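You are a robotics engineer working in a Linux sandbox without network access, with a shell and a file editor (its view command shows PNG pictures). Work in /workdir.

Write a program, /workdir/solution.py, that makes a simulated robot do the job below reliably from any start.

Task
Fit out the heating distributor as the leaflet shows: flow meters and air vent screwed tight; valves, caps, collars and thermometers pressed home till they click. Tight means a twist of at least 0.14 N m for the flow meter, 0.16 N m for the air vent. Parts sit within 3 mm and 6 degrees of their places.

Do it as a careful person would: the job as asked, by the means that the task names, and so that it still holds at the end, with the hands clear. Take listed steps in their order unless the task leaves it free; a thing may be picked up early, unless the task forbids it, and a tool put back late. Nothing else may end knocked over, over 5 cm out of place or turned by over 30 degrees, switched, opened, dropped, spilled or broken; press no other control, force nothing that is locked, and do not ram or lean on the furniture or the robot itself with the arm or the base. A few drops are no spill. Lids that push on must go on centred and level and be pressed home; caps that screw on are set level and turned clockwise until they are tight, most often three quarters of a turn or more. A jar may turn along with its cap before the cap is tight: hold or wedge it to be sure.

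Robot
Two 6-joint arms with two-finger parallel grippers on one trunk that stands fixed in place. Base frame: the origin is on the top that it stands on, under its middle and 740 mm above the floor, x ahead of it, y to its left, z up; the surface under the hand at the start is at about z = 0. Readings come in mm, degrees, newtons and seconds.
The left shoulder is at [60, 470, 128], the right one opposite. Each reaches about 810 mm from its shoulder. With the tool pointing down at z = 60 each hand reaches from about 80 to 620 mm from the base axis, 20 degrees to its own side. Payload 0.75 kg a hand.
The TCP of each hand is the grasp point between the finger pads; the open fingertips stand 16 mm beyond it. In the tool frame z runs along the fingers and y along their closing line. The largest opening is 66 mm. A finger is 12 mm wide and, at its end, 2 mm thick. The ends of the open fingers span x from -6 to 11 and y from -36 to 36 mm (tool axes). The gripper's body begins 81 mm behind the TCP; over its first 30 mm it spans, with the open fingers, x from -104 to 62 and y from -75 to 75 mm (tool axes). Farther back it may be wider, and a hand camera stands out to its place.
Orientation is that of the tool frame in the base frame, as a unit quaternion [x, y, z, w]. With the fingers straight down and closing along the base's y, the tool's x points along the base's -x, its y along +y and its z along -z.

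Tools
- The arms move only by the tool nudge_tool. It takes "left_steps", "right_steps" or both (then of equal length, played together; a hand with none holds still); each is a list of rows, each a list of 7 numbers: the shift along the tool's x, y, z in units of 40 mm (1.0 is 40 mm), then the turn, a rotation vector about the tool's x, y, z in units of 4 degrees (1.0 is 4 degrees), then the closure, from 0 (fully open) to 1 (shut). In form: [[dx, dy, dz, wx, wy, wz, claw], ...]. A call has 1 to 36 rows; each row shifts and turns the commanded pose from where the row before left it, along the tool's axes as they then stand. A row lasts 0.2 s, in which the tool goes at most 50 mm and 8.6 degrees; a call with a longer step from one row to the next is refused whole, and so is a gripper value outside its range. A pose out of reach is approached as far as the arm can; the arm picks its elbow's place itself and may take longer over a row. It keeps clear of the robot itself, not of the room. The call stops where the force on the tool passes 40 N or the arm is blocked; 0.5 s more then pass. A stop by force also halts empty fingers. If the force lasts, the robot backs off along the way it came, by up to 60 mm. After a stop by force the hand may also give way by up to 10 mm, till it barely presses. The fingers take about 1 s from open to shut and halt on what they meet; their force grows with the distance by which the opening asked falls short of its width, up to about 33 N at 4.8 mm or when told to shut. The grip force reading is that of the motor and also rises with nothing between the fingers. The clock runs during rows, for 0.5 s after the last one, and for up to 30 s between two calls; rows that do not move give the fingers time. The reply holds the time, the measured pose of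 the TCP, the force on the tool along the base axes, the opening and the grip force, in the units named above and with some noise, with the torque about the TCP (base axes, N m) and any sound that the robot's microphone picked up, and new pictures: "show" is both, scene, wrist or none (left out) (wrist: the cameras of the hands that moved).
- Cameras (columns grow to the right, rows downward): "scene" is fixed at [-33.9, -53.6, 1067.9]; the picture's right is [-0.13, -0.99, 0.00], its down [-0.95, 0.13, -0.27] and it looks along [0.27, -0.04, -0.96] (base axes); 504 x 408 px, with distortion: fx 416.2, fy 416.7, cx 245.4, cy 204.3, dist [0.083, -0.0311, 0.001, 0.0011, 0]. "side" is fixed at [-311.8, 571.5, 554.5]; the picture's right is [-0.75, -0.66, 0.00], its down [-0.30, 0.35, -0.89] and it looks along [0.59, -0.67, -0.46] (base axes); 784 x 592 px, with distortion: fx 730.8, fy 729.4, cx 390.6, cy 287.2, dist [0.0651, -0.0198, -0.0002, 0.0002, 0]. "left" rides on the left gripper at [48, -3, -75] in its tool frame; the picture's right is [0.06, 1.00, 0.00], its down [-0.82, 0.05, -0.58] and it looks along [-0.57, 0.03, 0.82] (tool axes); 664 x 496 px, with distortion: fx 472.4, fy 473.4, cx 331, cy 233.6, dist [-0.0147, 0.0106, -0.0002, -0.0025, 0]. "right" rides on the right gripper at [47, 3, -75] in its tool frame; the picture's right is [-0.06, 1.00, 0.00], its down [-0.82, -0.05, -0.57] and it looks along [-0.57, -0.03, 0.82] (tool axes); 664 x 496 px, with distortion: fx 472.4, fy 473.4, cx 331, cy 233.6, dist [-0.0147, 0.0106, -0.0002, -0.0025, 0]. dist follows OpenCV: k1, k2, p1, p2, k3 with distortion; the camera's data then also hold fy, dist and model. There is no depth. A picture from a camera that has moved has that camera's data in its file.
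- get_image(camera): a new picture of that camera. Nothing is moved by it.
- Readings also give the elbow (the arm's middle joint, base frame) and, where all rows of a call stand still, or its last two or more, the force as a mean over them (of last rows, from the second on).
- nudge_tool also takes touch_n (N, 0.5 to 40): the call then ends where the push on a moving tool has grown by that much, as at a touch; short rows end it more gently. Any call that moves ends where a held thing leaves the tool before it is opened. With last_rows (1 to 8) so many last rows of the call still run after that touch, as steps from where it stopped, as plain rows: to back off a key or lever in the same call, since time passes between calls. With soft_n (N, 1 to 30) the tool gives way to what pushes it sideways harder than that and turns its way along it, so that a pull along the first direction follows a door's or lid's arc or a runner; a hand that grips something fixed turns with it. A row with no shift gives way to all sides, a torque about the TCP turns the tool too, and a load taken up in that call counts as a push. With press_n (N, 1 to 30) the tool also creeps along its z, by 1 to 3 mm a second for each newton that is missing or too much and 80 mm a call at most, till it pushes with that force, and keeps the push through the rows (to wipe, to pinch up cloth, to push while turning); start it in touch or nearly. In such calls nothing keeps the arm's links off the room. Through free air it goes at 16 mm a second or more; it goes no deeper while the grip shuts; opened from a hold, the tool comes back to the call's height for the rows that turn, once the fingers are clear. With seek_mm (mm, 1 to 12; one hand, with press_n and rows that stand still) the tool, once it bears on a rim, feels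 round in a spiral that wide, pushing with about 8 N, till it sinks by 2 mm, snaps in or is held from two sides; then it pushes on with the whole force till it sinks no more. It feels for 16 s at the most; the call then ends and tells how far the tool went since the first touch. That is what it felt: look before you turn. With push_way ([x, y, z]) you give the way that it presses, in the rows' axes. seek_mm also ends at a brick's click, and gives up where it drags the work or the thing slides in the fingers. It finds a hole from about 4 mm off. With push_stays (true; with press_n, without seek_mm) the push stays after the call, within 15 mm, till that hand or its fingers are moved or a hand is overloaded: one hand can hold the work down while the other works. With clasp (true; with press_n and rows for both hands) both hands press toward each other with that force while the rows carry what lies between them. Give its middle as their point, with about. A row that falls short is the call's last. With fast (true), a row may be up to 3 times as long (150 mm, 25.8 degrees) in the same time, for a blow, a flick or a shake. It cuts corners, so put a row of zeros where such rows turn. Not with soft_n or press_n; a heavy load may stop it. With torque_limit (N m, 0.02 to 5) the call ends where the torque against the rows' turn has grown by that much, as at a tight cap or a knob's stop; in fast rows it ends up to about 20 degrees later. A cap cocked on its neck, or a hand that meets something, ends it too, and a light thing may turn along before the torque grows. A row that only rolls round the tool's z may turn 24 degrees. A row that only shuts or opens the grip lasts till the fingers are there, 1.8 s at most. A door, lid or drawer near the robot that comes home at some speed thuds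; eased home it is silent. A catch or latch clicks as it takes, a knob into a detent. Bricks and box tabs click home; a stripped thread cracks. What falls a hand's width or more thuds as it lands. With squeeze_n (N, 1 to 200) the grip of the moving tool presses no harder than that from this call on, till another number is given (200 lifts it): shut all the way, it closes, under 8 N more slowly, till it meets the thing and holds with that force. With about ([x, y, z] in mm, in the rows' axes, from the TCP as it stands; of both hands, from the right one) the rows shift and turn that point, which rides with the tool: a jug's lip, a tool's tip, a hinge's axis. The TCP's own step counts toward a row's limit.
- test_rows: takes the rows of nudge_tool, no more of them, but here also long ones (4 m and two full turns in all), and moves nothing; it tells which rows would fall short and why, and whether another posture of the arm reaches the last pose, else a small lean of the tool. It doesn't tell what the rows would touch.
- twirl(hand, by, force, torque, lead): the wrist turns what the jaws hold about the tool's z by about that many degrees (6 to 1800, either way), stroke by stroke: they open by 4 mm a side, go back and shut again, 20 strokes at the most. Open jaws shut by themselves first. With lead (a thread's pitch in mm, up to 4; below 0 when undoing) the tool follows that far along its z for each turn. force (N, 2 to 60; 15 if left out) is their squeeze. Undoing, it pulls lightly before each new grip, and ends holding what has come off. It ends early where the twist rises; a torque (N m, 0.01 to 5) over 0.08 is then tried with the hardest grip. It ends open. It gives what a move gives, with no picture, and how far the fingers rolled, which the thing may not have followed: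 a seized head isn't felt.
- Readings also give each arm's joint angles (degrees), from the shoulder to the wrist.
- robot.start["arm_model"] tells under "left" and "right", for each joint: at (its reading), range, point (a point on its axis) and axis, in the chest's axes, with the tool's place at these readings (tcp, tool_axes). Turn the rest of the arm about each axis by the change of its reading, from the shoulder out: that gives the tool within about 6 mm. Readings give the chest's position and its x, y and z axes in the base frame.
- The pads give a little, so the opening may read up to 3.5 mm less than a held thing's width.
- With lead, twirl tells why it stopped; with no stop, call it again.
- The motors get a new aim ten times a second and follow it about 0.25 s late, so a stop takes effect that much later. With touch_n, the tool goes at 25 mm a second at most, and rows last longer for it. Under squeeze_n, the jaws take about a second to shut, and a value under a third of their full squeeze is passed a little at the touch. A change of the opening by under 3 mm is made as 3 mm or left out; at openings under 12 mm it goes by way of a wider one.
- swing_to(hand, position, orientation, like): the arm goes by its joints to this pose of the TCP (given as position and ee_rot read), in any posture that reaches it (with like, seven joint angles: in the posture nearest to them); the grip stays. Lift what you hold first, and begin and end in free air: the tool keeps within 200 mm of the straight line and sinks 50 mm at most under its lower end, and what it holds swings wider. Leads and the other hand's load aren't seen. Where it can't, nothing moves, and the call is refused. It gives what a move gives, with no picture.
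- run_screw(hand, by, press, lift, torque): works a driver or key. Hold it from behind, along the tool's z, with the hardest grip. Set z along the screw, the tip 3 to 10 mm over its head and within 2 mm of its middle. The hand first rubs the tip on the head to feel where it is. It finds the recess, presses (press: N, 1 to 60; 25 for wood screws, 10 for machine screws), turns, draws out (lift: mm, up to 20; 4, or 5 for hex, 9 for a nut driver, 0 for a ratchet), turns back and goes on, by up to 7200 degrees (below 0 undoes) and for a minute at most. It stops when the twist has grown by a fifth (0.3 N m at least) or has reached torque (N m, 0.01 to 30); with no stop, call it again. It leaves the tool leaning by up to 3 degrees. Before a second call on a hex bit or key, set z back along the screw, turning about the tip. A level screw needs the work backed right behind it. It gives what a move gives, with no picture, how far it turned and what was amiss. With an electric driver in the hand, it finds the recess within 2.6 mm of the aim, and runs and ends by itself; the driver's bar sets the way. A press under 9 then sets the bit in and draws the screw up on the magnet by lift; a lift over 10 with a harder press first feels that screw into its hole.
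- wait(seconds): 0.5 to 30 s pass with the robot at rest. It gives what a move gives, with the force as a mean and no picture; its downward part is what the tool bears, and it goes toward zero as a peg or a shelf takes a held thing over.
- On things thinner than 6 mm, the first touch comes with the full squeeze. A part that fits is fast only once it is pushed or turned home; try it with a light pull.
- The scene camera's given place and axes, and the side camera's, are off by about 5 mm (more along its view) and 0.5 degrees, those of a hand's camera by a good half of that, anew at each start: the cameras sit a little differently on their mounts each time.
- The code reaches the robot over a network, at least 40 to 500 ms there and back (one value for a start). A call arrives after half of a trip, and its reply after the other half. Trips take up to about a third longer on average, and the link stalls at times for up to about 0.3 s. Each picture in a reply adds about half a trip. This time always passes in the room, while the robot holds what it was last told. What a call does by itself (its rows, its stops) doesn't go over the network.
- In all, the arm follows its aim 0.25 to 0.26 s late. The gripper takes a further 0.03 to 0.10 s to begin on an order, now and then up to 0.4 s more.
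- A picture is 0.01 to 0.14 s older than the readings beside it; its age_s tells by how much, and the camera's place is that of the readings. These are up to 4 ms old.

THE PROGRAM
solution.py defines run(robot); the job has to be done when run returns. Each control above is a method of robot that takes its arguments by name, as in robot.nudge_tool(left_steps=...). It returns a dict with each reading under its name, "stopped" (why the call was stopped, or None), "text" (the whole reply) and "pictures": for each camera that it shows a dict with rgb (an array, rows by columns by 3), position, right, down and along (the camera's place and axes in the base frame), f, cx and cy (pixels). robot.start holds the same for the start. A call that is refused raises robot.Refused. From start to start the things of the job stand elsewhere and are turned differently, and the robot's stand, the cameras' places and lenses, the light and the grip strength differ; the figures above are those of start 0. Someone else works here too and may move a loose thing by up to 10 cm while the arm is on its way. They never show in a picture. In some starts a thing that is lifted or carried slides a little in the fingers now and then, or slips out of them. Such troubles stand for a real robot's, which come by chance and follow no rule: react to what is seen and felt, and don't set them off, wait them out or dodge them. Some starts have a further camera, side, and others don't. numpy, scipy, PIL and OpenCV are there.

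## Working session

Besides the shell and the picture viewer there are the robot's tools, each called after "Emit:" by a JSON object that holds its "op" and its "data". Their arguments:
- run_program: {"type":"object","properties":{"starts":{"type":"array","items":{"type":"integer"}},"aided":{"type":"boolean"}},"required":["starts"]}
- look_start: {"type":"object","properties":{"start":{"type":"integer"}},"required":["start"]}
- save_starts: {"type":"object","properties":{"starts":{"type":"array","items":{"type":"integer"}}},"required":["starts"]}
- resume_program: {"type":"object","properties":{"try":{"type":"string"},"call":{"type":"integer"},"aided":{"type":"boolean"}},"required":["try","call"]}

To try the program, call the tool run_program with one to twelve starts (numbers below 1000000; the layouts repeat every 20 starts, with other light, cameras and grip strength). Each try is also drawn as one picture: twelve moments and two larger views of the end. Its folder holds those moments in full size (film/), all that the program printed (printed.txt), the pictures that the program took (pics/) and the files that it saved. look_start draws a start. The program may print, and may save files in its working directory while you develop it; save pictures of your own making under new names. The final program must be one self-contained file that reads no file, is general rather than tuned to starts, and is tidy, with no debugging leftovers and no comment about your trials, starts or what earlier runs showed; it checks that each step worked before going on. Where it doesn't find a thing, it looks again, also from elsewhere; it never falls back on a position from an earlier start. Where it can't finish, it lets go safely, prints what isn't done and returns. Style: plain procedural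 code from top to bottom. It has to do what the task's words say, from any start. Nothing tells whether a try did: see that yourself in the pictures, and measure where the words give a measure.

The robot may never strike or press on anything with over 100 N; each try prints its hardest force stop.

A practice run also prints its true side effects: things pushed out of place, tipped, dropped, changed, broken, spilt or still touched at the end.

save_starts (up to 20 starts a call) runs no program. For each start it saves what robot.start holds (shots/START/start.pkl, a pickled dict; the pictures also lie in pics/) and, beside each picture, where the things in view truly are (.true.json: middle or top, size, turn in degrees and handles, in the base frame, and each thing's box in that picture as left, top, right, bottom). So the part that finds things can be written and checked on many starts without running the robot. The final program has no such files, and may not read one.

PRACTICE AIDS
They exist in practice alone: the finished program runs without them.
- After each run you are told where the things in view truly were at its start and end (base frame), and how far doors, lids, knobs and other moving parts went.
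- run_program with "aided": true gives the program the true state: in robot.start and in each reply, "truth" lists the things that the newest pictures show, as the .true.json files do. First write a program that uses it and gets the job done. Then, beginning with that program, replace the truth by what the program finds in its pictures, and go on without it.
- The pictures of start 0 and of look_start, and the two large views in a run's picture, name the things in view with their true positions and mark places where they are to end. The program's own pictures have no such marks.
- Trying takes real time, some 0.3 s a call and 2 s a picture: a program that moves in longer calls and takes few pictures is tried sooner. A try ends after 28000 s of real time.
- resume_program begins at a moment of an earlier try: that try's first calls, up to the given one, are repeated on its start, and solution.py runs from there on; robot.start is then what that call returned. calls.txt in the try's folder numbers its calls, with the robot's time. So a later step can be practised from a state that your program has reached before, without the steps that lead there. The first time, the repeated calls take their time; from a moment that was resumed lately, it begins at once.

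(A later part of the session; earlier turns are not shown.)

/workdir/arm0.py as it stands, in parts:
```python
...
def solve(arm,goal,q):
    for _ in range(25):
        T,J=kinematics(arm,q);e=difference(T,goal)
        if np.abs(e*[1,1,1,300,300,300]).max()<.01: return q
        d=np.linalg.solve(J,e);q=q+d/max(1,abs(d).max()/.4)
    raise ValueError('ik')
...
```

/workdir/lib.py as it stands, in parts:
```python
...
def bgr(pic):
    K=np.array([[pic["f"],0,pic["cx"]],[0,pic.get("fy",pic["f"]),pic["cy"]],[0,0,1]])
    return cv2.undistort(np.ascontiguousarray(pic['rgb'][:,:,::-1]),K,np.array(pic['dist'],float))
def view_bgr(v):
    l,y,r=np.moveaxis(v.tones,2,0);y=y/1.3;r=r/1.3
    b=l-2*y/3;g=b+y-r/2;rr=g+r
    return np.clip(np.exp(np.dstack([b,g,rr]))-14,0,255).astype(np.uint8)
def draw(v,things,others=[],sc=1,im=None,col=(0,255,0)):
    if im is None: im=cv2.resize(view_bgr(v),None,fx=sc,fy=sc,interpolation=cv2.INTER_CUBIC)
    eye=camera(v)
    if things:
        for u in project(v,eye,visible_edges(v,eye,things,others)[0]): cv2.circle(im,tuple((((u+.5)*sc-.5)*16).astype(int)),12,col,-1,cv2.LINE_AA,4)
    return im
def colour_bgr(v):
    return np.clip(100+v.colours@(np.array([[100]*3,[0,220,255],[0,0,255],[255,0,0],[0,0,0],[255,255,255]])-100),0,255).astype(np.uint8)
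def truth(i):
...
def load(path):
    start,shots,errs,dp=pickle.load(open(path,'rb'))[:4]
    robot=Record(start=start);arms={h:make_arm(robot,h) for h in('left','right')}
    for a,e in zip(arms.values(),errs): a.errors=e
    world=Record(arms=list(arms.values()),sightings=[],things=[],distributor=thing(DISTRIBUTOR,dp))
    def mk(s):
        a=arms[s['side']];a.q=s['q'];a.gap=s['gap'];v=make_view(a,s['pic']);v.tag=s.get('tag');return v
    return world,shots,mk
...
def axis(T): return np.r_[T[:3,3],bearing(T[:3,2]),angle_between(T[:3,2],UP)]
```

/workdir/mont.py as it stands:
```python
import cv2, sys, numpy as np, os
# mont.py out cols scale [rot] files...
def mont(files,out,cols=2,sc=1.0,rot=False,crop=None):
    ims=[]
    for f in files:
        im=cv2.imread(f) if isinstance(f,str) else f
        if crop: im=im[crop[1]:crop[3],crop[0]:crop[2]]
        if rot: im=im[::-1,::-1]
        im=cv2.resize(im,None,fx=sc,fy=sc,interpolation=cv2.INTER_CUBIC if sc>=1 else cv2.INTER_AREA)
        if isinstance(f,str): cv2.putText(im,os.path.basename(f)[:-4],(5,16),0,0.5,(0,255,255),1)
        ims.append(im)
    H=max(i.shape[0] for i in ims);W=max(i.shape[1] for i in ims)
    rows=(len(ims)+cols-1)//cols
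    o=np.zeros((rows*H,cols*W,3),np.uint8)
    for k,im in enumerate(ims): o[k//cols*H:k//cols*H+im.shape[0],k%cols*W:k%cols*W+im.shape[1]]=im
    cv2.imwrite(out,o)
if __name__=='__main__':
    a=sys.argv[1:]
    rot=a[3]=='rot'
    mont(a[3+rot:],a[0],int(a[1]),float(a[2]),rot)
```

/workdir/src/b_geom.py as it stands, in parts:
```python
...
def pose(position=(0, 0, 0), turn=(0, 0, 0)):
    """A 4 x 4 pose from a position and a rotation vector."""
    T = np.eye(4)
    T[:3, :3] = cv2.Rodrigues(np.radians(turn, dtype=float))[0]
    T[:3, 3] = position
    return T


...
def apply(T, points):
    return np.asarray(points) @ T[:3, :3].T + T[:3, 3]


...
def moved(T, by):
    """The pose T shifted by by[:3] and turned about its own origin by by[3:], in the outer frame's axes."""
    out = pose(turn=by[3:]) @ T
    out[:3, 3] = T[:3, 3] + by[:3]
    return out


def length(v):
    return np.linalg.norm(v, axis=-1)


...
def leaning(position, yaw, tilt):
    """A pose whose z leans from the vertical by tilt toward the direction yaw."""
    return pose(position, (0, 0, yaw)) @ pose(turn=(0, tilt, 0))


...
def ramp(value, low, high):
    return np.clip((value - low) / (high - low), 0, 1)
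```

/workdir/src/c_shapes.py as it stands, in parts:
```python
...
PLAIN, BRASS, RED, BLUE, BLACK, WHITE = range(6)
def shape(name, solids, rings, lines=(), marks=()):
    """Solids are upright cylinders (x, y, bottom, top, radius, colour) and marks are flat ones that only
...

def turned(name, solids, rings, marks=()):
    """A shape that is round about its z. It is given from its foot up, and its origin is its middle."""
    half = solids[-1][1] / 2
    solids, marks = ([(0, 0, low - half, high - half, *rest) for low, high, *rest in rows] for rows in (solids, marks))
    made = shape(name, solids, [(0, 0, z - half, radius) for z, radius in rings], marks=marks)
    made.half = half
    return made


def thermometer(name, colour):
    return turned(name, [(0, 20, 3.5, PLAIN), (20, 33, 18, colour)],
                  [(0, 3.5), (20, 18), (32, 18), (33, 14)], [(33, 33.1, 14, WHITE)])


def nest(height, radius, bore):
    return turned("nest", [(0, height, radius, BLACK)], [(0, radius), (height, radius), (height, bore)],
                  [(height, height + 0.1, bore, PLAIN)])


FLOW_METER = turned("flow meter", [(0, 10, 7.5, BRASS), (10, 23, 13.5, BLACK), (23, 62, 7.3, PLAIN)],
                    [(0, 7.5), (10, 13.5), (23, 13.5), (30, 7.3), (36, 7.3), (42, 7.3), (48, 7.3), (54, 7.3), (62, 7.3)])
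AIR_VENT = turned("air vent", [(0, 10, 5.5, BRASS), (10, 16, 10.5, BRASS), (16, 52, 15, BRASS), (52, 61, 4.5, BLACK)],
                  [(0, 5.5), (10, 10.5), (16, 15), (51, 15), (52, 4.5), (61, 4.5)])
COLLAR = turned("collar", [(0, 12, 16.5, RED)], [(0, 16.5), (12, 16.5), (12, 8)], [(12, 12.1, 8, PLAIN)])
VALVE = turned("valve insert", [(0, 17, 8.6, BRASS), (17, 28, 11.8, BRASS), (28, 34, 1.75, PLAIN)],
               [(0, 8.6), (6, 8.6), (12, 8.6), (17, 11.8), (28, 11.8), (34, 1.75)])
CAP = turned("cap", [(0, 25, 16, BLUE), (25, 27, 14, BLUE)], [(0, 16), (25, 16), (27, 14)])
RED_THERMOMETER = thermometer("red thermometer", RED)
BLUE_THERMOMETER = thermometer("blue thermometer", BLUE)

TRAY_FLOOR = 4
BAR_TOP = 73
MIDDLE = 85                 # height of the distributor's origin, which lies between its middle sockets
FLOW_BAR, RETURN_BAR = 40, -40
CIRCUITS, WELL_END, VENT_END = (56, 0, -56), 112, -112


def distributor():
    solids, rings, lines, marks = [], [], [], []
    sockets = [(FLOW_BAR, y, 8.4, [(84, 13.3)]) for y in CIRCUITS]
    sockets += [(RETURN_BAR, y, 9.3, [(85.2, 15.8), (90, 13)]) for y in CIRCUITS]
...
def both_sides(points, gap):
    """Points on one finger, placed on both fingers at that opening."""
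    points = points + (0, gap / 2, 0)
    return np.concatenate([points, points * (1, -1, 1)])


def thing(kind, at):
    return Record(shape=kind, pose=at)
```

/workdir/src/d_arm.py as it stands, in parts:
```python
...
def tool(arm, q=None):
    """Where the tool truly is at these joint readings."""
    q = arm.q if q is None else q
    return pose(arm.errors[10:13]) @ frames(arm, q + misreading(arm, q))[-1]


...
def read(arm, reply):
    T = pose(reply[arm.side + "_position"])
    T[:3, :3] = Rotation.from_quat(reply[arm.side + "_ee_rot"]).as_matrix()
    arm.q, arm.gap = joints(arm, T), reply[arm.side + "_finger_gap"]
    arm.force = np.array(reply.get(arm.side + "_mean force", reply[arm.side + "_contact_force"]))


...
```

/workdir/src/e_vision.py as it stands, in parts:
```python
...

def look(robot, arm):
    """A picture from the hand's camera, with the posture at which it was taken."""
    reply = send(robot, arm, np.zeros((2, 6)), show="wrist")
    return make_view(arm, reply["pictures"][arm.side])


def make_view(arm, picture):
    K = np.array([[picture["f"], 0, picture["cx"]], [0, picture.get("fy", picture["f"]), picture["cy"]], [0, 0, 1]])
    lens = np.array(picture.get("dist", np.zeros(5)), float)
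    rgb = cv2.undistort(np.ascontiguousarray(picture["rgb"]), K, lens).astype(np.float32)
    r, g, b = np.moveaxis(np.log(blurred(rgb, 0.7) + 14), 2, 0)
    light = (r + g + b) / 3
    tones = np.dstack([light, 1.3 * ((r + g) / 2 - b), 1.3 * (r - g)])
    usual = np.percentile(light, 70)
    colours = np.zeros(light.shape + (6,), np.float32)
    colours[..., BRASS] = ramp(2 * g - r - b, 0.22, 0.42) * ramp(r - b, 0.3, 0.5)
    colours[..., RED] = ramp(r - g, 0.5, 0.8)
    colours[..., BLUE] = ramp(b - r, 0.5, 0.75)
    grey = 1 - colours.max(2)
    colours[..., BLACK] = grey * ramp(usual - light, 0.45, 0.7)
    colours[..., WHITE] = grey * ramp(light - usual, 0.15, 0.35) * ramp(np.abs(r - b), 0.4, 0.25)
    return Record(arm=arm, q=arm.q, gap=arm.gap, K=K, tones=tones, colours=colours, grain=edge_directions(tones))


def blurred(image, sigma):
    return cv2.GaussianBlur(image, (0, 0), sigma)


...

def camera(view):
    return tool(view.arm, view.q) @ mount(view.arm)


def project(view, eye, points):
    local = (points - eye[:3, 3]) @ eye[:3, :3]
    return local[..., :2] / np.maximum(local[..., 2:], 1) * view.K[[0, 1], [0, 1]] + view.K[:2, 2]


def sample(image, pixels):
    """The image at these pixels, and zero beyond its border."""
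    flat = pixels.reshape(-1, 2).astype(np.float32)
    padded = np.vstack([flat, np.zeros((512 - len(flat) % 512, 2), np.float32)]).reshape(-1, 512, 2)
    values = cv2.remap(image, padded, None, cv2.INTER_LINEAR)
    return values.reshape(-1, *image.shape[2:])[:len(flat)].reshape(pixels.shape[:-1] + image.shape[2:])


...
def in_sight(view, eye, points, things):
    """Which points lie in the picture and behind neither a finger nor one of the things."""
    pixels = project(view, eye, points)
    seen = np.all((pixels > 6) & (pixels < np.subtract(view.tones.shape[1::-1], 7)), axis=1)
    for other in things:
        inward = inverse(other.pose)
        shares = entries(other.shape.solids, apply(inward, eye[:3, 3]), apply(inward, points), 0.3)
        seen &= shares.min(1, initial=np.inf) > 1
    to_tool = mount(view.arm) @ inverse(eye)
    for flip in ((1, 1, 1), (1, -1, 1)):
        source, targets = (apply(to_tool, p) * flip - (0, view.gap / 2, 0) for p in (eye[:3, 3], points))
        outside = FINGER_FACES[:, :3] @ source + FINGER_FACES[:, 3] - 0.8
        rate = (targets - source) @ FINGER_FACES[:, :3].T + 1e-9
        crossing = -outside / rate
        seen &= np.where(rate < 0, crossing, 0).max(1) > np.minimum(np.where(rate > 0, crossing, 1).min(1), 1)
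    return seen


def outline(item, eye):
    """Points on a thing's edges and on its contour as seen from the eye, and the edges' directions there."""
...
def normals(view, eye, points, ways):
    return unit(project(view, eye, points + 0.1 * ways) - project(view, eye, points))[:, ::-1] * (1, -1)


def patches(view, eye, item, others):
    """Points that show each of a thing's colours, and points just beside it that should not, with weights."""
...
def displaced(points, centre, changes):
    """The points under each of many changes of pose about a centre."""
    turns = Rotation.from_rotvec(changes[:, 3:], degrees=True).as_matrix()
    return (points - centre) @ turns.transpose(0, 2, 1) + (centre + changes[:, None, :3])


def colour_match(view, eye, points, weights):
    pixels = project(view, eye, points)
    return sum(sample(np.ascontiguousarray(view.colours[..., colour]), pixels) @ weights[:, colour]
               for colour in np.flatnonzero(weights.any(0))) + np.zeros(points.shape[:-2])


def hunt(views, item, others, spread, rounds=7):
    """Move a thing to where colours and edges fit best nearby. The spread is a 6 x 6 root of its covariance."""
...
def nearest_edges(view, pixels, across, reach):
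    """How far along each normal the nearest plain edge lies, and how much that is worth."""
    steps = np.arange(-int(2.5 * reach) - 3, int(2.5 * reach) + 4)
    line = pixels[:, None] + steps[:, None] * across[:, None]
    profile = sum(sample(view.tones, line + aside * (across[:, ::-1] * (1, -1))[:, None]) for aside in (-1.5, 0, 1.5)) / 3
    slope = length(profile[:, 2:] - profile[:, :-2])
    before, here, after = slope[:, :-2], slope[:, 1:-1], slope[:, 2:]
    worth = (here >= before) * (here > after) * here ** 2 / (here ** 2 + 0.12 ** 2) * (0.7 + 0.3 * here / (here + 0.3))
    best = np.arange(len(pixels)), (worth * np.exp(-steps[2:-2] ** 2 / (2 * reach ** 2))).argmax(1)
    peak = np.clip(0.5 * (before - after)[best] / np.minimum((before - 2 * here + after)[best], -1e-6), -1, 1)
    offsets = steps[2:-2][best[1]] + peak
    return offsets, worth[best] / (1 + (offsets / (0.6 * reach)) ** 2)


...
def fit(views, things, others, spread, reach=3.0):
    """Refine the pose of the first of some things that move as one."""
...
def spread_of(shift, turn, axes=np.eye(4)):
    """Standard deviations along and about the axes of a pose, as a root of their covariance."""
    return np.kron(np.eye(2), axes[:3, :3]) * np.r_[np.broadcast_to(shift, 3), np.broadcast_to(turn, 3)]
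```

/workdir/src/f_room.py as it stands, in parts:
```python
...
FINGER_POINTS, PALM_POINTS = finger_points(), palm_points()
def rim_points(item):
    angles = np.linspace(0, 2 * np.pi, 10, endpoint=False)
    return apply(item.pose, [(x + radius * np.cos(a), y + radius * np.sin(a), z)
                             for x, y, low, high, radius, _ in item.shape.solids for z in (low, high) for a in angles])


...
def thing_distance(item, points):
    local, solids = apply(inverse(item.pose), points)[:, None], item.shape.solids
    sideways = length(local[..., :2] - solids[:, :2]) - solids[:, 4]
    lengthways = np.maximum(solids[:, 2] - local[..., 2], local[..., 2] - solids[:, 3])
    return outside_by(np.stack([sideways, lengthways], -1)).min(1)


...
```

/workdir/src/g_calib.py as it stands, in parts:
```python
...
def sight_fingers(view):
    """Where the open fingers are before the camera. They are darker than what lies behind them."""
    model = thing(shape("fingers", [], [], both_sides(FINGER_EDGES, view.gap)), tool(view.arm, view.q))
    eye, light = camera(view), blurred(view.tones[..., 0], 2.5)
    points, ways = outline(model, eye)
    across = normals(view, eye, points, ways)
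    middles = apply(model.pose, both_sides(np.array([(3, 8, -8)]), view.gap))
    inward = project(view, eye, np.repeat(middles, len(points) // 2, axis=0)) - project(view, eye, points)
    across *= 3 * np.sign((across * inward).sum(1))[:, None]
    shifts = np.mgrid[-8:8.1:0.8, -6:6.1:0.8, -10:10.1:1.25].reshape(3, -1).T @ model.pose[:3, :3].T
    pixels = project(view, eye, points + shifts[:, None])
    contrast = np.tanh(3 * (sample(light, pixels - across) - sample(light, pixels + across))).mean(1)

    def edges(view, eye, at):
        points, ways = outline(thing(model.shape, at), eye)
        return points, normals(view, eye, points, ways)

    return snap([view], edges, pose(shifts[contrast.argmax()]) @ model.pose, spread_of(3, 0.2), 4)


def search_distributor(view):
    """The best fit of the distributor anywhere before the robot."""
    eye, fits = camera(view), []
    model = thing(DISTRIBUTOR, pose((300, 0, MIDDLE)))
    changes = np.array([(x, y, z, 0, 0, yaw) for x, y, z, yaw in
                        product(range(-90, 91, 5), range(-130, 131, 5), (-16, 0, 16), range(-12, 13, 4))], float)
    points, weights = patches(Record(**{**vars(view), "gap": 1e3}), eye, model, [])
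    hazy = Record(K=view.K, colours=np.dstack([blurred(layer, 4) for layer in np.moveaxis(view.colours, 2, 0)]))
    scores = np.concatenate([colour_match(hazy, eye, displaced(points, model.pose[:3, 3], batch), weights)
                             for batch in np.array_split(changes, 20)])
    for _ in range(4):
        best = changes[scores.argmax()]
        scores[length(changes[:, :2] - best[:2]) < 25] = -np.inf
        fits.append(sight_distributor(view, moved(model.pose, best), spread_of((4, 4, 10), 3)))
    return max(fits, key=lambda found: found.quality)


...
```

View /workdir/v/a.png

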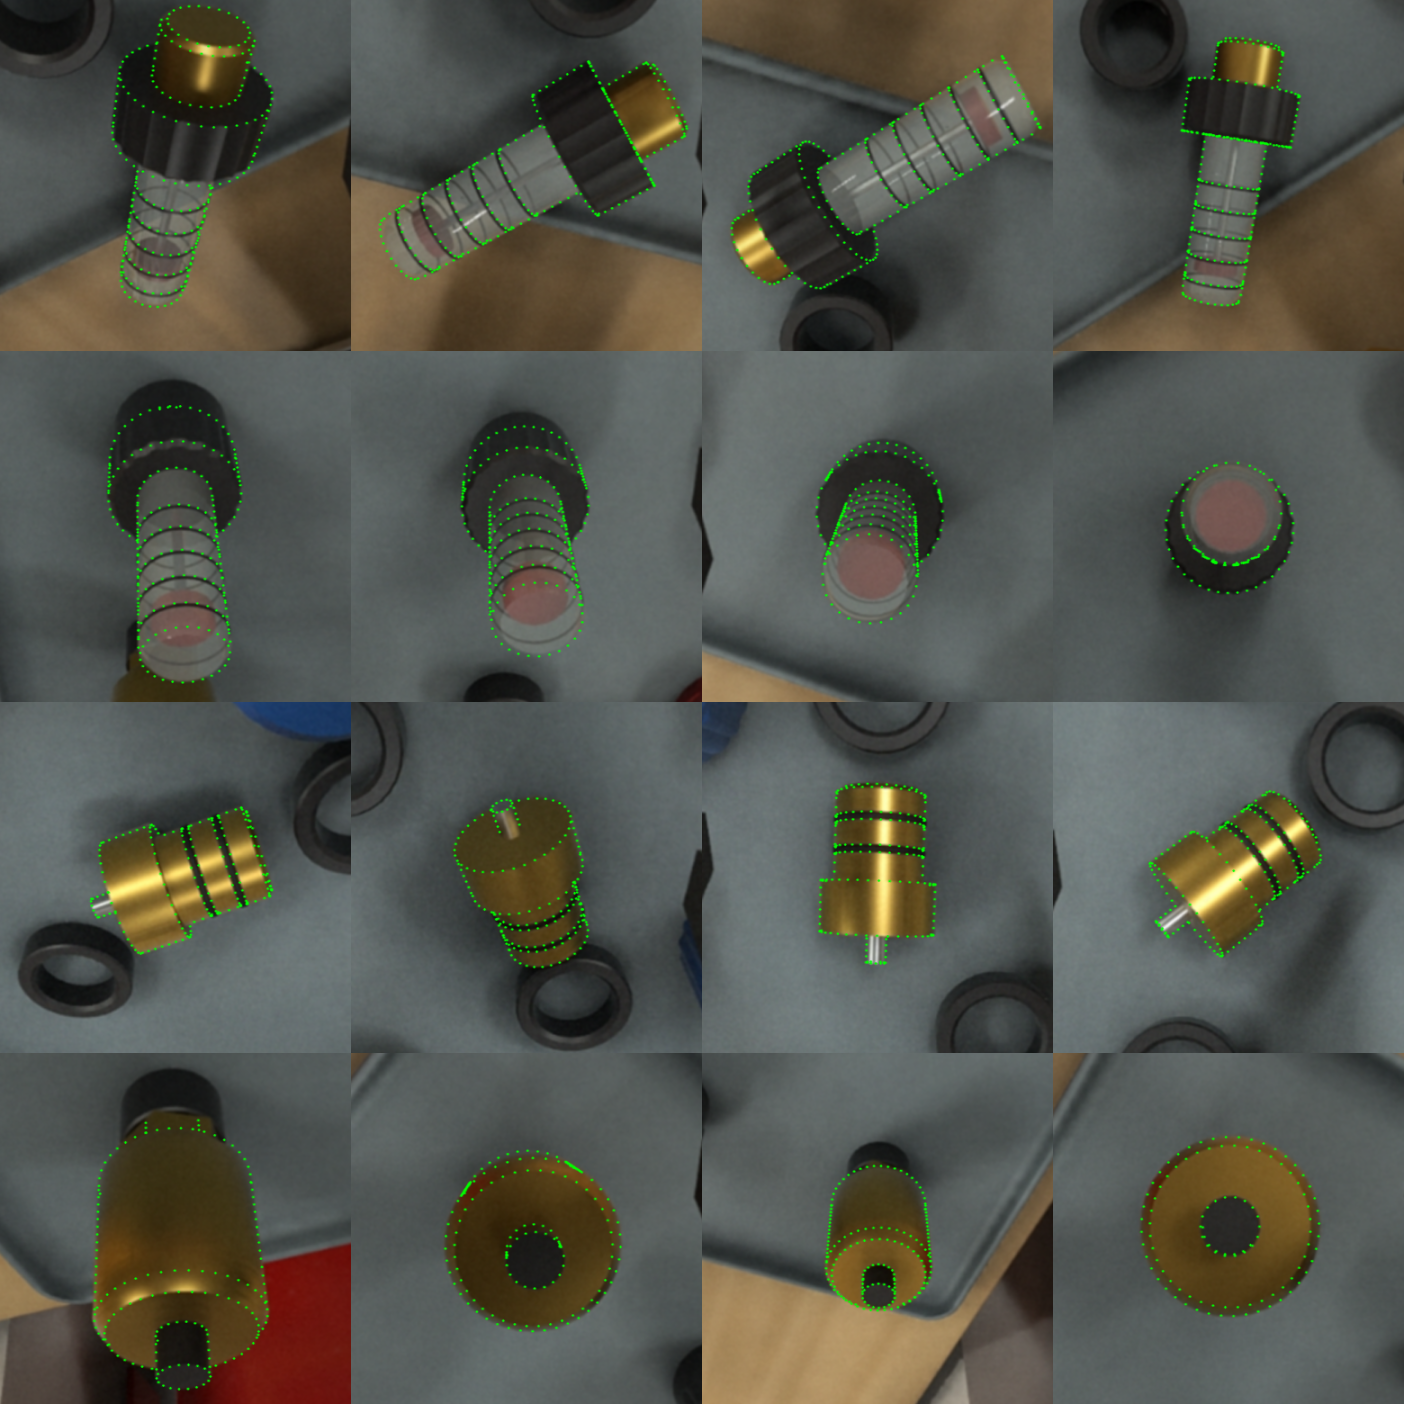

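```bash
cd /workdir; python - <<'E'
s=open('src/c_shapes.py').read()
a=s.index('def turned');b=s.index('TRAY_FLOOR = 4')
s=s[:a]+'''def turned(name, solids, rings, marks=()):
    """A shape that is round about its z. It is given from its foot up, and its origin is its middle."""
    half = solids[-1][1] / 2
    solids, marks = ([(0, 0, low - half, high - half, *rest) for low, high, *rest in rows] for rows in (solids, marks))
    made = shape(name, solids, [(0, 0, z - half, radius) for z, radius in rings], marks=marks)
    made.half, made.bare, made.nest = half, made, None
    return made


def thermometer(name, colour):
    return turned(name, [(0, 21.5, 3.5, PLAIN), (21.5, 31.6, 17.9, colour), (31.6, 33, 14.1, WHITE)],
                  [(0, 3.5), (21.5, 17.9), (31.6, 17.9), (33, 14.1)])


def nest(height, radius, bore):
    return turned("nest", [(0, height, radius, BLACK)], [(0, radius), (height, radius), (height, bore)],
                  [(height, height + 0.1, bore, PLAIN)])


def nested(part, ring, lift):
    """A part as it stands in its nest, with its foot that far over the tray."""
    down = ring.half - part.half - lift
    made = shape(part.name, np.vstack([ring.solids + (0, 0, down, down, 0, 0), part.solids]),
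                 np.vstack([ring.rings[:2] + (0, 0, down, 0), part.rings]))
    made.half, made.bare, made.nest = part.half + lift, part, ring
    return made


FLOW_METER = turned("flow meter", [(0, 10, 7.75, BRASS), (10, 22, 13.35, BLACK), (22, 62, 7.5, PLAIN)],
                    [(0, 6.75), (1, 7.75), (10, 7.75), (10, 13.35), (22, 13.35), (22, 7.5), (33, 7.5), (39, 7.5),
                     (45, 7.5), (51, 7.5), (57, 7.5), (62, 7.3)])
AIR_VENT = turned("air vent", [(0, 10, 5.7, BRASS), (10, 19.6, 9.5, BRASS), (19.6, 50.3, 14.8, BRASS),
                               (50.3, 53, 13, BRASS), (53, 61, 4.4, BLACK)],
                  [(0, 5.7), (19.6, 14.8), (50.3, 14.8), (53, 13), (53, 4.4), (61, 4.4)])
COLLAR = turned("collar", [(0, 12, 16.9, RED)], [(0, 16.7), (12, 16.9), (12, 7.9)], [(12, 12.1, 7.9, PLAIN)])
VALVE = turned("valve insert", [(0, 18, 8.8, BRASS), (18, 28, 11.45, BRASS), (28, 34, 2, PLAIN)],
               [(0, 7.8), (5.2, 8.8), (6.6, 8.8), (11.2, 8.8), (12.6, 8.8), (18, 11.45), (28, 11.45), (34, 2)])
CAP = turned("cap", [(0, 24.7, 16.1, BLUE), (24.7, 27, 14, BLUE)], [(0, 16.1), (24.7, 16), (27, 14)])
RED_THERMOMETER = thermometer("red thermometer", RED)
BLUE_THERMOMETER = thermometer("blue thermometer", BLUE)
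METER_NEST, VENT_NEST, VALVE_NEST, STEM_NEST = nest(12, 12.7, 9.2), nest(12, 11, 7.5), nest(8, 13.7, 10.3), nest(22, 8.3, 5)

# The ways in which things rest on a tray: shape, tilt, height of the middle, and the colour that gives them away.
RESTS = [(nested(FLOW_METER, METER_NEST, 2), 0, 33, BLACK), (FLOW_METER, 99, 12, BRASS), (FLOW_METER, 87, 15, BRASS),
         (nested(AIR_VENT, VENT_NEST, 2), 0, 33, BRASS), (AIR_VENT, 90, 15, BRASS),
         (nested(VALVE, VALVE_NEST, 0), 0, 17, BRASS), (VALVE, 81, 12, BRASS), (VALVE, 0, 17, BRASS), (VALVE, 150, 17, BRASS),
         (COLLAR, 0, 6, RED), (COLLAR, 90, 17, RED), (COLLAR, 180, 6, RED),
         (CAP, 0, 13.5, BLUE), (CAP, 90, 16, BLUE), (CAP, 180, 13.5, BLUE)]
for dial, tint in ((RED_THERMOMETER, RED), (BLUE_THERMOMETER, BLUE)):
    RESTS += [(nested(dial, STEM_NEST, 2), 0, 19, tint), (dial, 56, 12, tint), (dial, 90, 18, tint), (dial, 180, 16.5, tint)]
RESTS += [(ring, 0, ring.half, BLACK) for ring in (METER_NEST, VALVE_NEST)]

'''+s[b:]
open('src/c_shapes.py','w').write(s)
s=open('src/e_vision.py').read()
a=s.index('    colours = np.zeros(light');b=s.index('    return Record(arm=arm, q=arm.q')
s=s[:a]+'''    colours = np.zeros((6,) + light.shape, np.float32)
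    colours[BRASS] = ramp(2 * g - r - b, 0.22, 0.42) * ramp(r - b, 0.3, 0.5)
    colours[RED] = ramp(r - g, 0.5, 0.8)
    colours[BLUE] = ramp(b - r, 0.5, 0.75)
    grey = 1 - colours.max(0)
    colours[BLACK] = grey * ramp(usual - light, 0.4, 0.6)
    colours[WHITE] = grey * ramp(light - usual, 0.05, 0.25) * ramp(np.abs(r - b), 0.4, 0.25)
'''+s[b:]
s=s.replace('np.ascontiguousarray(view.colours[..., colour])','view.colours[colour]')
open('src/e_vision.py','w').write(s)
s=open('src/g_calib.py').read()
s=s.replace('np.dstack([blurred(layer, 4) for layer in np.moveaxis(view.colours, 2, 0)])','[blurred(layer, 4) for layer in view.colours]')
open('src/g_calib.py','w').write(s)
s=open('lib.py').read()
s=s.replace('100+v.colours@','100+np.moveaxis(v.colours,0,2)@')
open('lib.py','w').write(s)
E
cat > src/h_survey.py <<'E'


# ---------------------------------------------------------------- finding the parts

NUDGES = np.array([(x, y, 0, 0, 0, 0) for x, y in product(range(-12, 13, 3), repeat=2)], float)


def point_below(view, eye, pixel, height):
    ray = eye[:3, :3] @ np.linalg.solve(view.K, [*pixel, 1])
    return eye[:3, 3] + ray * (height - eye[2, 3]) / min(ray[2], -1e-6)


def paint(mask, view, eye, points, value, border=0):
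    """Fill the outline of some points in a mask."""
    if ((points - eye[:3, 3]) @ eye[:3, 2]).min() > 5:
        hull = cv2.convexHull(project(view, eye, points).round().astype(np.int32))
        cv2.fillConvexPoly(mask, hull, value)
        cv2.polylines(mask, [hull], True, value, 2 * border + 1)


def rule_out(mask, view, eye, item):
    border = int(2.5 * view.K[0, 0] / length(item.pose[:3, 3] - eye[:3, 3])) + 1
    for rim in np.split(rim_points(item), len(item.shape.solids)):
        paint(mask, view, eye, rim, 0, border)


def open_ground(world, view, eye):
    """A mask of the pixels that show the table or a tray."""
    mask = np.zeros(view.tones.shape[:2], np.uint8)
    for x, y in product(range(100, 440, 70), range(-630, 630, 70)):
        paint(mask, view, eye, np.array(list(product((x, x + 70), (y, y + 70), (20,)))), 1)
    for side in (-1, 1):
        for y in np.arange(-156, 156, 39):
            corners = product((side * 20, side * 60), (y, y + 39), (-MIDDLE, 10))
            paint(mask, view, eye, apply(world.distributor.pose, list(corners)), 0, 2)
    for finger in np.split(both_sides(FINGER_POINTS[FINGER_POINTS[:, 2] > -40], view.gap), 2):
        paint(mask, view, eye, apply(tool(view.arm, view.q), finger), 0, 4)
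    return mask


def best_nudge(view, eye, item, others, nudges):
    """How well a thing's colours show, at best, when it is shifted a little; and the pose for that."""
    points, weights = patches(view, eye, item, others)
    scores = colour_match(view, eye, displaced(points, item.pose[:3, 3], nudges), weights)
    return scores.max(), moved(item.pose, nudges[scores.argmax()])


def share_in_sight(view, eye, item, others):
    return in_sight(view, eye, rim_points(item), others).mean()


def neighbours(world, item):
    return [other for other in world.things if other is not item and length(other.pose[:3, 3] - item.pose[:3, 3]) < 90]


def identify(world, view, eye, pixel, colour):
    """The thing that best explains a spot of colour, or None."""
    guesses = []
    for kind, tilt, height, _ in (rest for rest in RESTS if rest[3] == colour):
        tinted = kind.solids[kind.solids[:, 5] == colour]
        anchor = (0, 0, np.average(tinted[:, 2:4].mean(1), weights=(tinted[:, 3] - tinted[:, 2]) * tinted[:, 4]))
        tries = []
        for yaw in range(0, 360, 20) if tilt % 180 else (0,):
            at = leaning((0, 0, TRAY_FLOOR + height), yaw, tilt)
            at[:2, 3] = (point_below(view, eye, pixel, apply(at, anchor)[2]) - apply(at, anchor))[:2]
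            tries.append(best_nudge(view, eye, thing(kind, at), [], NUDGES))
        tries.sort(key=lambda each: -each[0])
        other_way = [each for each in tries if each[1][:3, 2] @ tries[0][1][:3, 2] < 0.5]
        guesses += [(score, thing(kind, at)) for score, at in tries[:1] + other_way[:1]]
    guesses.sort(key=lambda guess: -guess[0])
    found = []
    for score, item in guesses[:5]:
        if score > max(0.35, guesses[0][0] - 0.25):
            others = neighbours(world, item)
            spread = spread_of((2, 2, 1.5), 2 if abs(item.pose[2, 2]) > 0.99 else (4, 4, 10))
            hunt([view], item, others, spread, 5)
            result = fit([view], [item], others, spread)
            item.pose, item.quality = result.pose, result.quality
            item.colour = best_nudge(view, eye, item, others, NUDGES / 12)[0]
            if item.quality > 0.3 and item.colour > 0.45 and share_in_sight(view, eye, item, others) > 0.6:
                found.append(item)
    return max(found, key=lambda item: item.quality + 0.6 * item.colour, default=None)


def survey(world, view):
    """Bring the list of loose things up to date with what a picture shows."""
    eye = camera(view)
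    for item in [item for item in world.things if not item.seat and item.shape.name != "nest"]:
        others = neighbours(world, item)
        if share_in_sight(view, eye, item, others) > 0.7 and best_nudge(view, eye, item, others, NUDGES / 4)[0] < 0.35:
            forget(world, item)
    mask = open_ground(world, view, eye)
    for item in world.things:
        rule_out(mask, view, eye, item)
    scale = view.K[0, 0] / max(eye[2, 3] - 20, 100)
    for colour in (RED, BLUE, BRASS, BLACK):
        spots = blurred(view.colours[colour] * mask, 3 * scale) * mask
        while spots.max() > 0.45:
            pixel = cv2.minMaxLoc(spots)[3]
            item = identify(world, view, eye, pixel, colour)
            cv2.circle(spots, pixel, int(14 * scale), 0, -1)
            if item:
                for other in neighbours(world, item):
                    if not other.seat and thing_distance(other, item.pose[None, :3, 3])[0] < 0:
                        forget(world, other)
                world.things.append(item)
                rule_out(mask, view, eye, item)
                spots *= mask


def forget(world, item):
    """Take a thing off the list; its nest stays."""
    world.things = [other for other in world.things if other is not item]
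    if item.shape.nest:
        world.things.append(thing(item.shape.nest, pose((*item.pose[:2, 3], TRAY_FLOOR + item.shape.nest.half))))
E
sed -i 's/return Record(shape=kind, pose=at)/return Record(shape=kind, pose=at, seat=None)/' src/c_shapes.py
cat > t4.py <<'E'
from lib import *
world,shots,mk=load('runs/008_start0/log.pkl')
ims=[]
for s in shots:
    if s['tag']=='over':
        v=mk(s);t=time.time();old=list(world.things);survey(world,v);print('--',round(time.time()-t,1))
        for it in world.things:
            if not any(it is o for o in old): print(it.shape.name,bool(it.shape.nest),axis(it.pose),round(it.quality,2),round(it.colour,2))
        ims+=[draw(v,world.things),colour_bgr(v)]
mont(ims[::2],'v/a.png',2,1.2);mont(ims[1::2],'v/b.png',2,.7)
E
python t4.py
```

```text
-- 2.8
cap False [233.98 178.16  15.59 -62.00 179.35] 0.62 0.86
cap False [290.31 278.82  13.95  39.90 179.05] 0.74 0.94
blue thermometer True [402.32 265.08  22.17 -138.13   3.09] 0.71 0.78
valve insert True [331.52 342.68  21.53 -174.94   0.61] 0.62 0.8
valve insert False [318.91 229.68  12.71 -110.57  84.21] 0.57 0.79
flow meter True [326.14 192.80  36.16 130.61  14.54] 0.59 0.94
nest False [329.35 263.69  10.74 -163.55   6.73] 0.43 0.7
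-- 1.3
cap False [259.66 343.94  13.22 158.15 174.95] 0.7 0.97
valve insert False [232.58 290.29  13.24 -160.44  78.32] 0.66 0.82
-- 5.0
collar False [253.82 -363.81   7.27  41.25   5.14] 0.58 0.96
red thermometer True [395.23 -285.04  21.64 -156.98   3.41] 0.73 0.87
air vent True [395.18 -442.89  33.48 141.98   0.39] 0.58 0.73
flow meter False [304.83 -339.08  14.34  11.09  96.10] 0.47 0.84
flow meter False [322.96 -243.88  13.70  48.13  85.87] 0.55 0.75
nest False [324.30 -285.79   9.77 -153.49   2.14] 0.57 0.76
nest False [324.26 -363.06  11.29 118.42   3.41] 0.52 0.8
-- 1.6
collar False [240.09 -258.57   6.19 -84.88   3.08] 0.66 0.93
collar False [253.63 -441.53  12.83  72.73 178.14] 0.76 0.77
flow meter True [323.08 -441.61  35.68 169.98   1.55] 0.49 0.95
```

View /workdir/v/a.png

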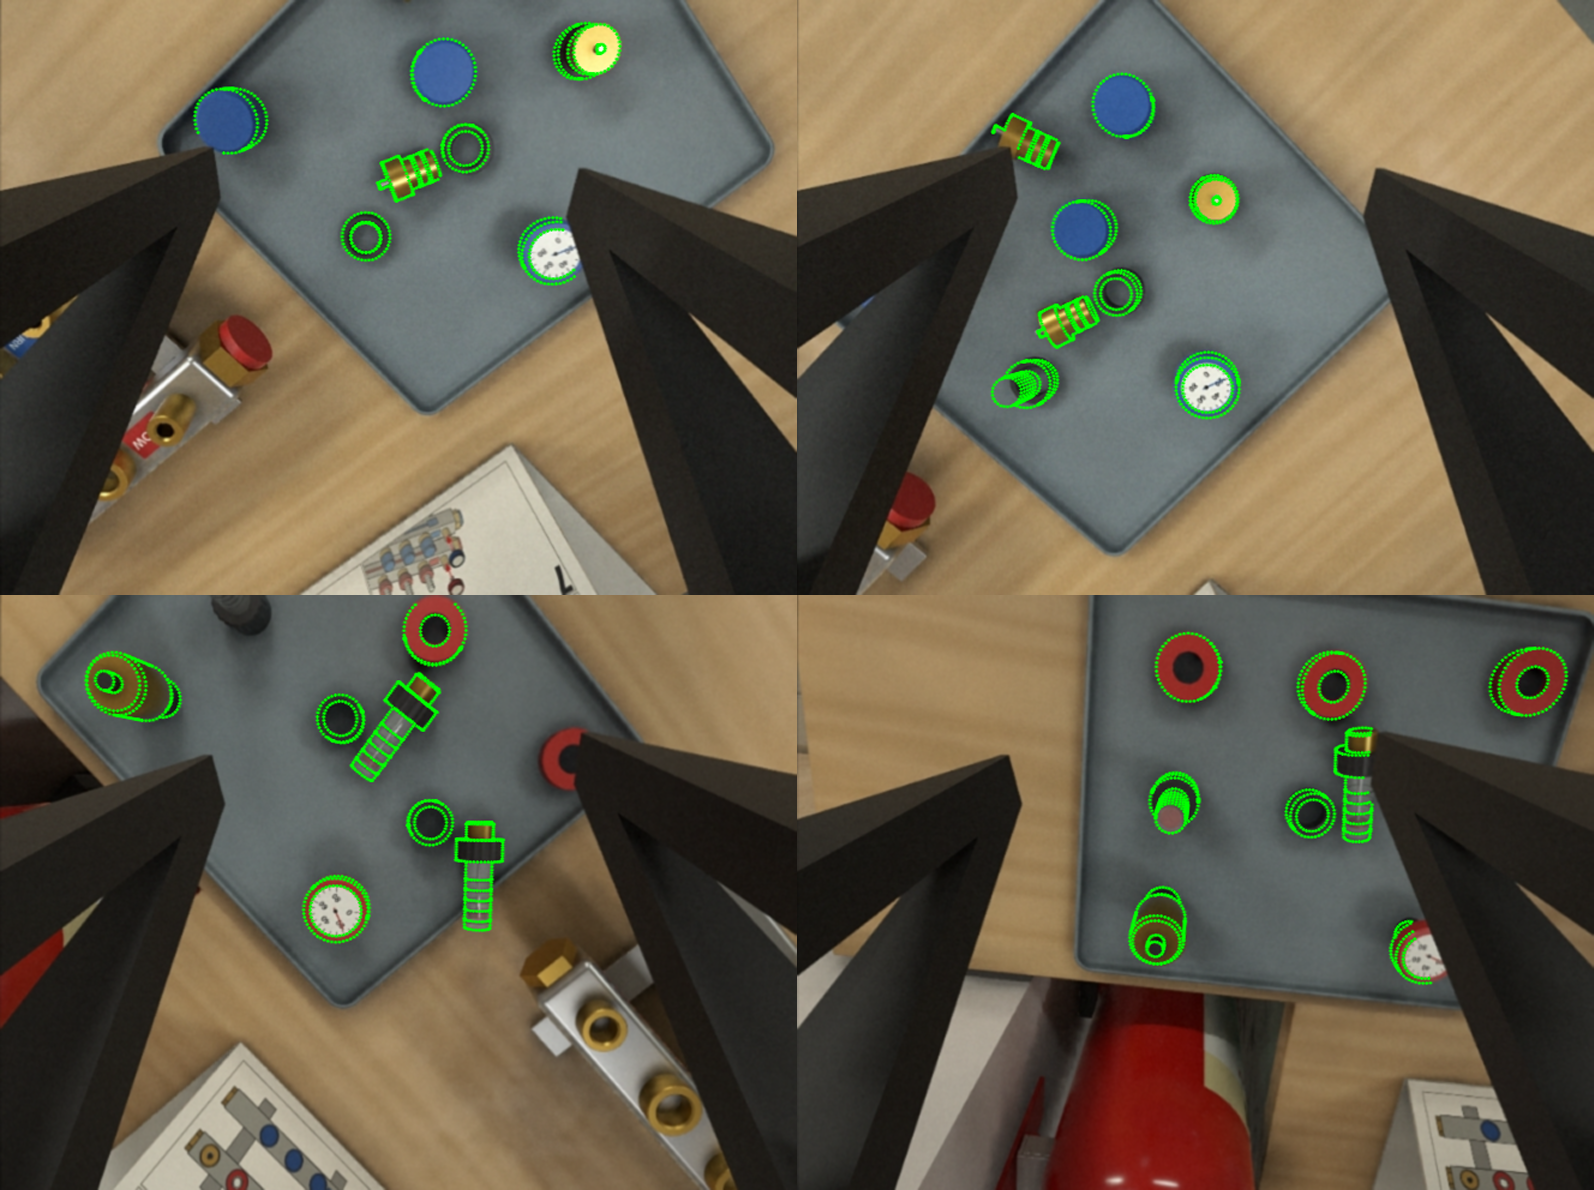

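```bash
cd /workdir; python - <<'E'
s=open('src/e_vision.py').read()
a=s.index('    rgb = cv2.undistort(');b=s.index('def camera(view)')
s=s[:a]+'''    rgb = blurred(cv2.undistort(np.ascontiguousarray(picture["rgb"]), K, lens).astype(np.float32), 0.7) + 14
    opponents = np.float32([(0.33, 0.33, 0.33), (0.65, 0.65, -1.3), (1.3, -1.3, 0)])
    dx, dy = (cv2.Sobel(rgb, cv2.CV_32F, *order, scale=0.25) / blurred(rgb, 5) @ opponents.T for order in ((1, 0), (0, 1)))
    doubled = np.dstack([(dx * dx - dy * dy).sum(2), (2 * dx * dy).sum(2)])      # each edge's direction, as twice its angle
    light = np.log(rgb).mean(2)
    return Record(arm=arm, q=arm.q, gap=arm.gap, K=K, light=light, dx=dx, dy=dy, colours=colour_maps(rgb, light),
                  grain=doubled / (length(doubled)[..., None] + FAINT_EDGE ** 2))


def blurred(image, sigma):
    return cv2.GaussianBlur(image, (0, 0), sigma)


def colour_maps(rgb, light):
    """For each colour, how surely each pixel has it."""
    r, g, b = np.moveaxis(np.log(rgb), 2, 0)
    usual = np.percentile(light, 70)
    colours = np.zeros((6,) + light.shape, np.float32)
    colours[BRASS] = ramp(2 * g - r - b, 0.22, 0.42) * ramp(r - b, 0.3, 0.5)
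    colours[RED] = ramp(r - g, 0.5, 0.8)
    colours[BLUE] = ramp(b - r, 0.5, 0.75)
    grey = 1 - colours.max(0)
    colours[BLACK] = grey * ramp(usual - light, 0.4, 0.6)
    colours[WHITE] = grey * ramp(light - usual, 0.05, 0.25) * ramp(np.abs(r - b), 0.4, 0.25)
    return colours


'''+s[b:]
s=s.replace('def look(robot, arm):','FAINT_EDGE = 0.1\n\n\ndef look(robot, arm):')
a=s.index('    steps = np.arange(-int(2.5');b=s.index('    best = np.arange(len(pixels))')
s=s[:a]+'''    steps = np.arange(-int(2.5 * reach) - 2, int(2.5 * reach) + 3)
    beside = np.array([-1.5, 0, 1.5])[:, None, None, None] * (across[:, ::-1] * (1, -1))[:, None]
    lines = pixels[:, None] + steps[:, None] * across[:, None] + beside
    slope = length(sample(view.dx, lines).mean(0) * across[:, None, :1] + sample(view.dy, lines).mean(0) * across[:, None, 1:])
    before, here, after = slope[:, :-2], slope[:, 1:-1], slope[:, 2:]
    worth = (here >= before) * (here > after) * here ** 2 / (here ** 2 + FAINT_EDGE ** 2) * (0.7 + 0.3 * here / (here + 0.3))
'''+s[b:]
s=s.replace('steps[2:-2]','steps[1:-1]').replace('view.tones.shape[1::-1]','view.light.shape[::-1]')
open('src/e_vision.py','w').write(s)
s=open('src/g_calib.py').read()
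s=s.replace('view.tones[..., 0]','view.light')
open('src/g_calib.py','w').write(s)
s=open('src/h_survey.py').read()
s=s.replace('view.tones.shape[:2]','view.light.shape')
open('src/h_survey.py','w').write(s)
s=open('lib.py').read()
a=s.index('def view_bgr');b=s.index('def draw')
s=s[:a]+'def view_bgr(v): return bgr(v.pic)\n'+s[b:]
s=s.replace("v.tag=s.get('tag')","v.tag=s.get('tag');v.pic=s['pic']")
open('lib.py','w').write(s)
E
cat > t5.py <<'E'
from lib import *
# refit the manifold's dimensions, then the calibration
world,shots,mk=load('runs/008_start0/log.pkl')
vs=[mk(s) for s in shots if s['tag']=='cal']
P=dict(x=40,yw=112,yv=-112,zb=73,fb=8.4,fr=13.3,fz=84,rb=9.3,r1=15.8,z1=85.2,r2=13,z2=90,wb=4.15,wr=8.85,wz=94,vb=6.3,vr=10.8,vz=84,lx=8.75,l0=73.7,l1=99.3,fl=13.3,rl=15.8,wl=8.85,vl=10.8)
def mkshape(p):
    solids, rings, lines = [], [], []
    S=[(p.x,y,p.fb,p.fl,[(p.fz,p.fr)]) for y in CIRCUITS]+[(-p.x,y,p.rb,p.rl,[(p.z1,p.r1),(p.z2,p.r2)]) for y in CIRCUITS]+[(x,p.yw,p.wb,p.wl,[(p.wz,p.wr)]) for x in(p.x,-p.x)]+[(p.x,p.yv,p.vb,p.vl,[(p.vz,p.vr)])]
    for x,y,bore,rl,steps in S:
        low=p.zb-85;rings.append((x,y,low,rl))
        for top,r in steps: solids.append((x,y,low,top-85,rl if len(solids)<0 or low==p.zb-85 else r,1));low=top-85;rings.append((x,y,low,r))
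        rings.append((x,y,low,bore))
    for x in(p.x,-p.x):
        z=p.zb-85;c=[(x-p.lx,p.l0,z),(x+p.lx,p.l0,z),(x+p.lx,p.l1,z),(x-p.lx,p.l1,z)];lines+=list(zip(c,c[1:]+c[:1]))
    return shape('d',solids,rings,lines)
keys=[k for k in P if k!='wz'];Ts=[world.distributor.pose.copy() for v in vs]
for sig in[3,2,2,1.5,1.5,1.5]:
    N=len(keys)+6*len(vs);H=np.zeros((N,N));b=np.zeros(N);Q=[];shapes=[mkshape(Record(**{**P,kk:P[kk]+1e-5})) for kk in keys]
    for k,v in enumerate(vs):
        eye=camera(v);it=thing(mkshape(Record(**P)),Ts[k]);X,W=outline(it,eye);ok=in_sight(v,eye,X,[it]);X=X[ok];n=normals(v,eye,X,W[ok]);uv=project(v,eye,X)
        r,w=nearest_edges(v,uv,n,sig);J=np.zeros((len(X),N));Q.append(w.mean())
        for j,sh in enumerate(shapes):
            X2=outline(thing(sh,Ts[k]),eye)[0]
            if len(X2)==len(ok): J[:,j]=((project(v,eye,X2[ok])-uv)*n).sum(1)/1e-5
        o=len(keys)+6*k;J[:,o:o+6]=((project(v,eye,displaced(X,Ts[k][:3,3],np.eye(6)*.01))-uv)*n).sum(2).T*100
        H+=J.T@(J*w[:,None]);b+=J.T@(w*r)
    d=np.linalg.solve(H+np.eye(N)*.5,b)
    for j,kk in enumerate(keys):P[kk]+=d[j]
    Ts=[moved(T,d[len(keys)+6*k:][:6]) for k,T in enumerate(Ts)]
print({k:round(float(x),2) for k,x in P.items()},np.round(Q,2))
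print([round(sight_fingers(v).quality,2) for v in vs])
E
python t5.py; python t3.py | grep -v '^  '
```

```text
{'x': 39.98, 'yw': 111.99, 'yv': -111.94, 'zb': 73.07, 'fb': 8.51, 'fr': 13.46, 'fz': 84.05, 'rb': 9.34, 'r1': 15.92, 'z1': 85.22, 'r2': 12.96, 'z2': 90.1, 'wb': 4.25, 'wr': 8.99, 'wz': 94.0, 'vb': 6.39, 'vr': 10.95, 'vz': 84.13, 'lx': 8.93, 'l0': 73.55, 'l1': 99.44, 'fl': 13.28, 'rl': 15.8, 'wl': 8.81, 'vl': 10.66} [  0.67   0.67   0.66   0.66   0.66   0.64   0.64   0.66   0.65   0.62   0.66   0.64   0.58   0.61   0.62   0.65]
[np.float64(0.78), np.float64(0.75), np.float64(0.79), np.float64(0.8), np.float64(0.78), np.float64(0.78), np.float64(0.76), np.float64(0.71), np.float64(0.75), np.float64(0.71), np.float64(0.77), np.float64(0.78), np.float64(0.75), np.float64(0.75), np.float64(0.76), np.float64(0.75)]
flow meter {'r0': 6.83, 'c': 0.92, 'rs': 7.83, 'z1': 10.0, 'z2': 22.0, 'rn': 13.38, 'rt': 7.5, 'za': 32.96, 'dz': 6.04, 'rr': 7.55, 're': 7.16, 'H': 62.0} [  0.52   0.64   0.53   0.66   0.46   0.46   0.49   0.59]
valve insert {'r0': 7.67, 'c': 0.82, 'rs': 8.84, 'o1': 5.18, 'o2': 6.71, 'o3': 11.18, 'o4': 12.7, 'z1': 17.93, 'z2': 28.0, 'rh': 11.44, 'rp': 1.92, 'H': 34.0} [  0.54   0.51   0.65   0.75   0.68   0.59   0.62   0.62]
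cap {'r': 16.23, 'z1': 24.74, 'r1': 15.99, 'r2': 14.01, 'H': 27.0} [  0.55   0.58   0.50   0.60]
collar {'r': 16.91, 'rb': 16.73, 'ri': 8.08, 'H': 12.0} [  0.69   0.70   0.76   0.84]
air vent {'z1': 20.03, 'z2': 50.14, 'z3': 53.01, 'r': 14.86, 'r2': 13.02, 'rn': 4.43, 'H': 61.0} [  0.55   0.63   0.58   0.70]
thermometer {'z1': 21.62, 'z2': 31.62, 'r': 17.9, 'r2': 17.92, 'z3': 31.63, 'rw': 14.02, 'H': 33.0} [  0.80   0.78   0.86   0.86   0.80   0.83   0.78   0.91]
```

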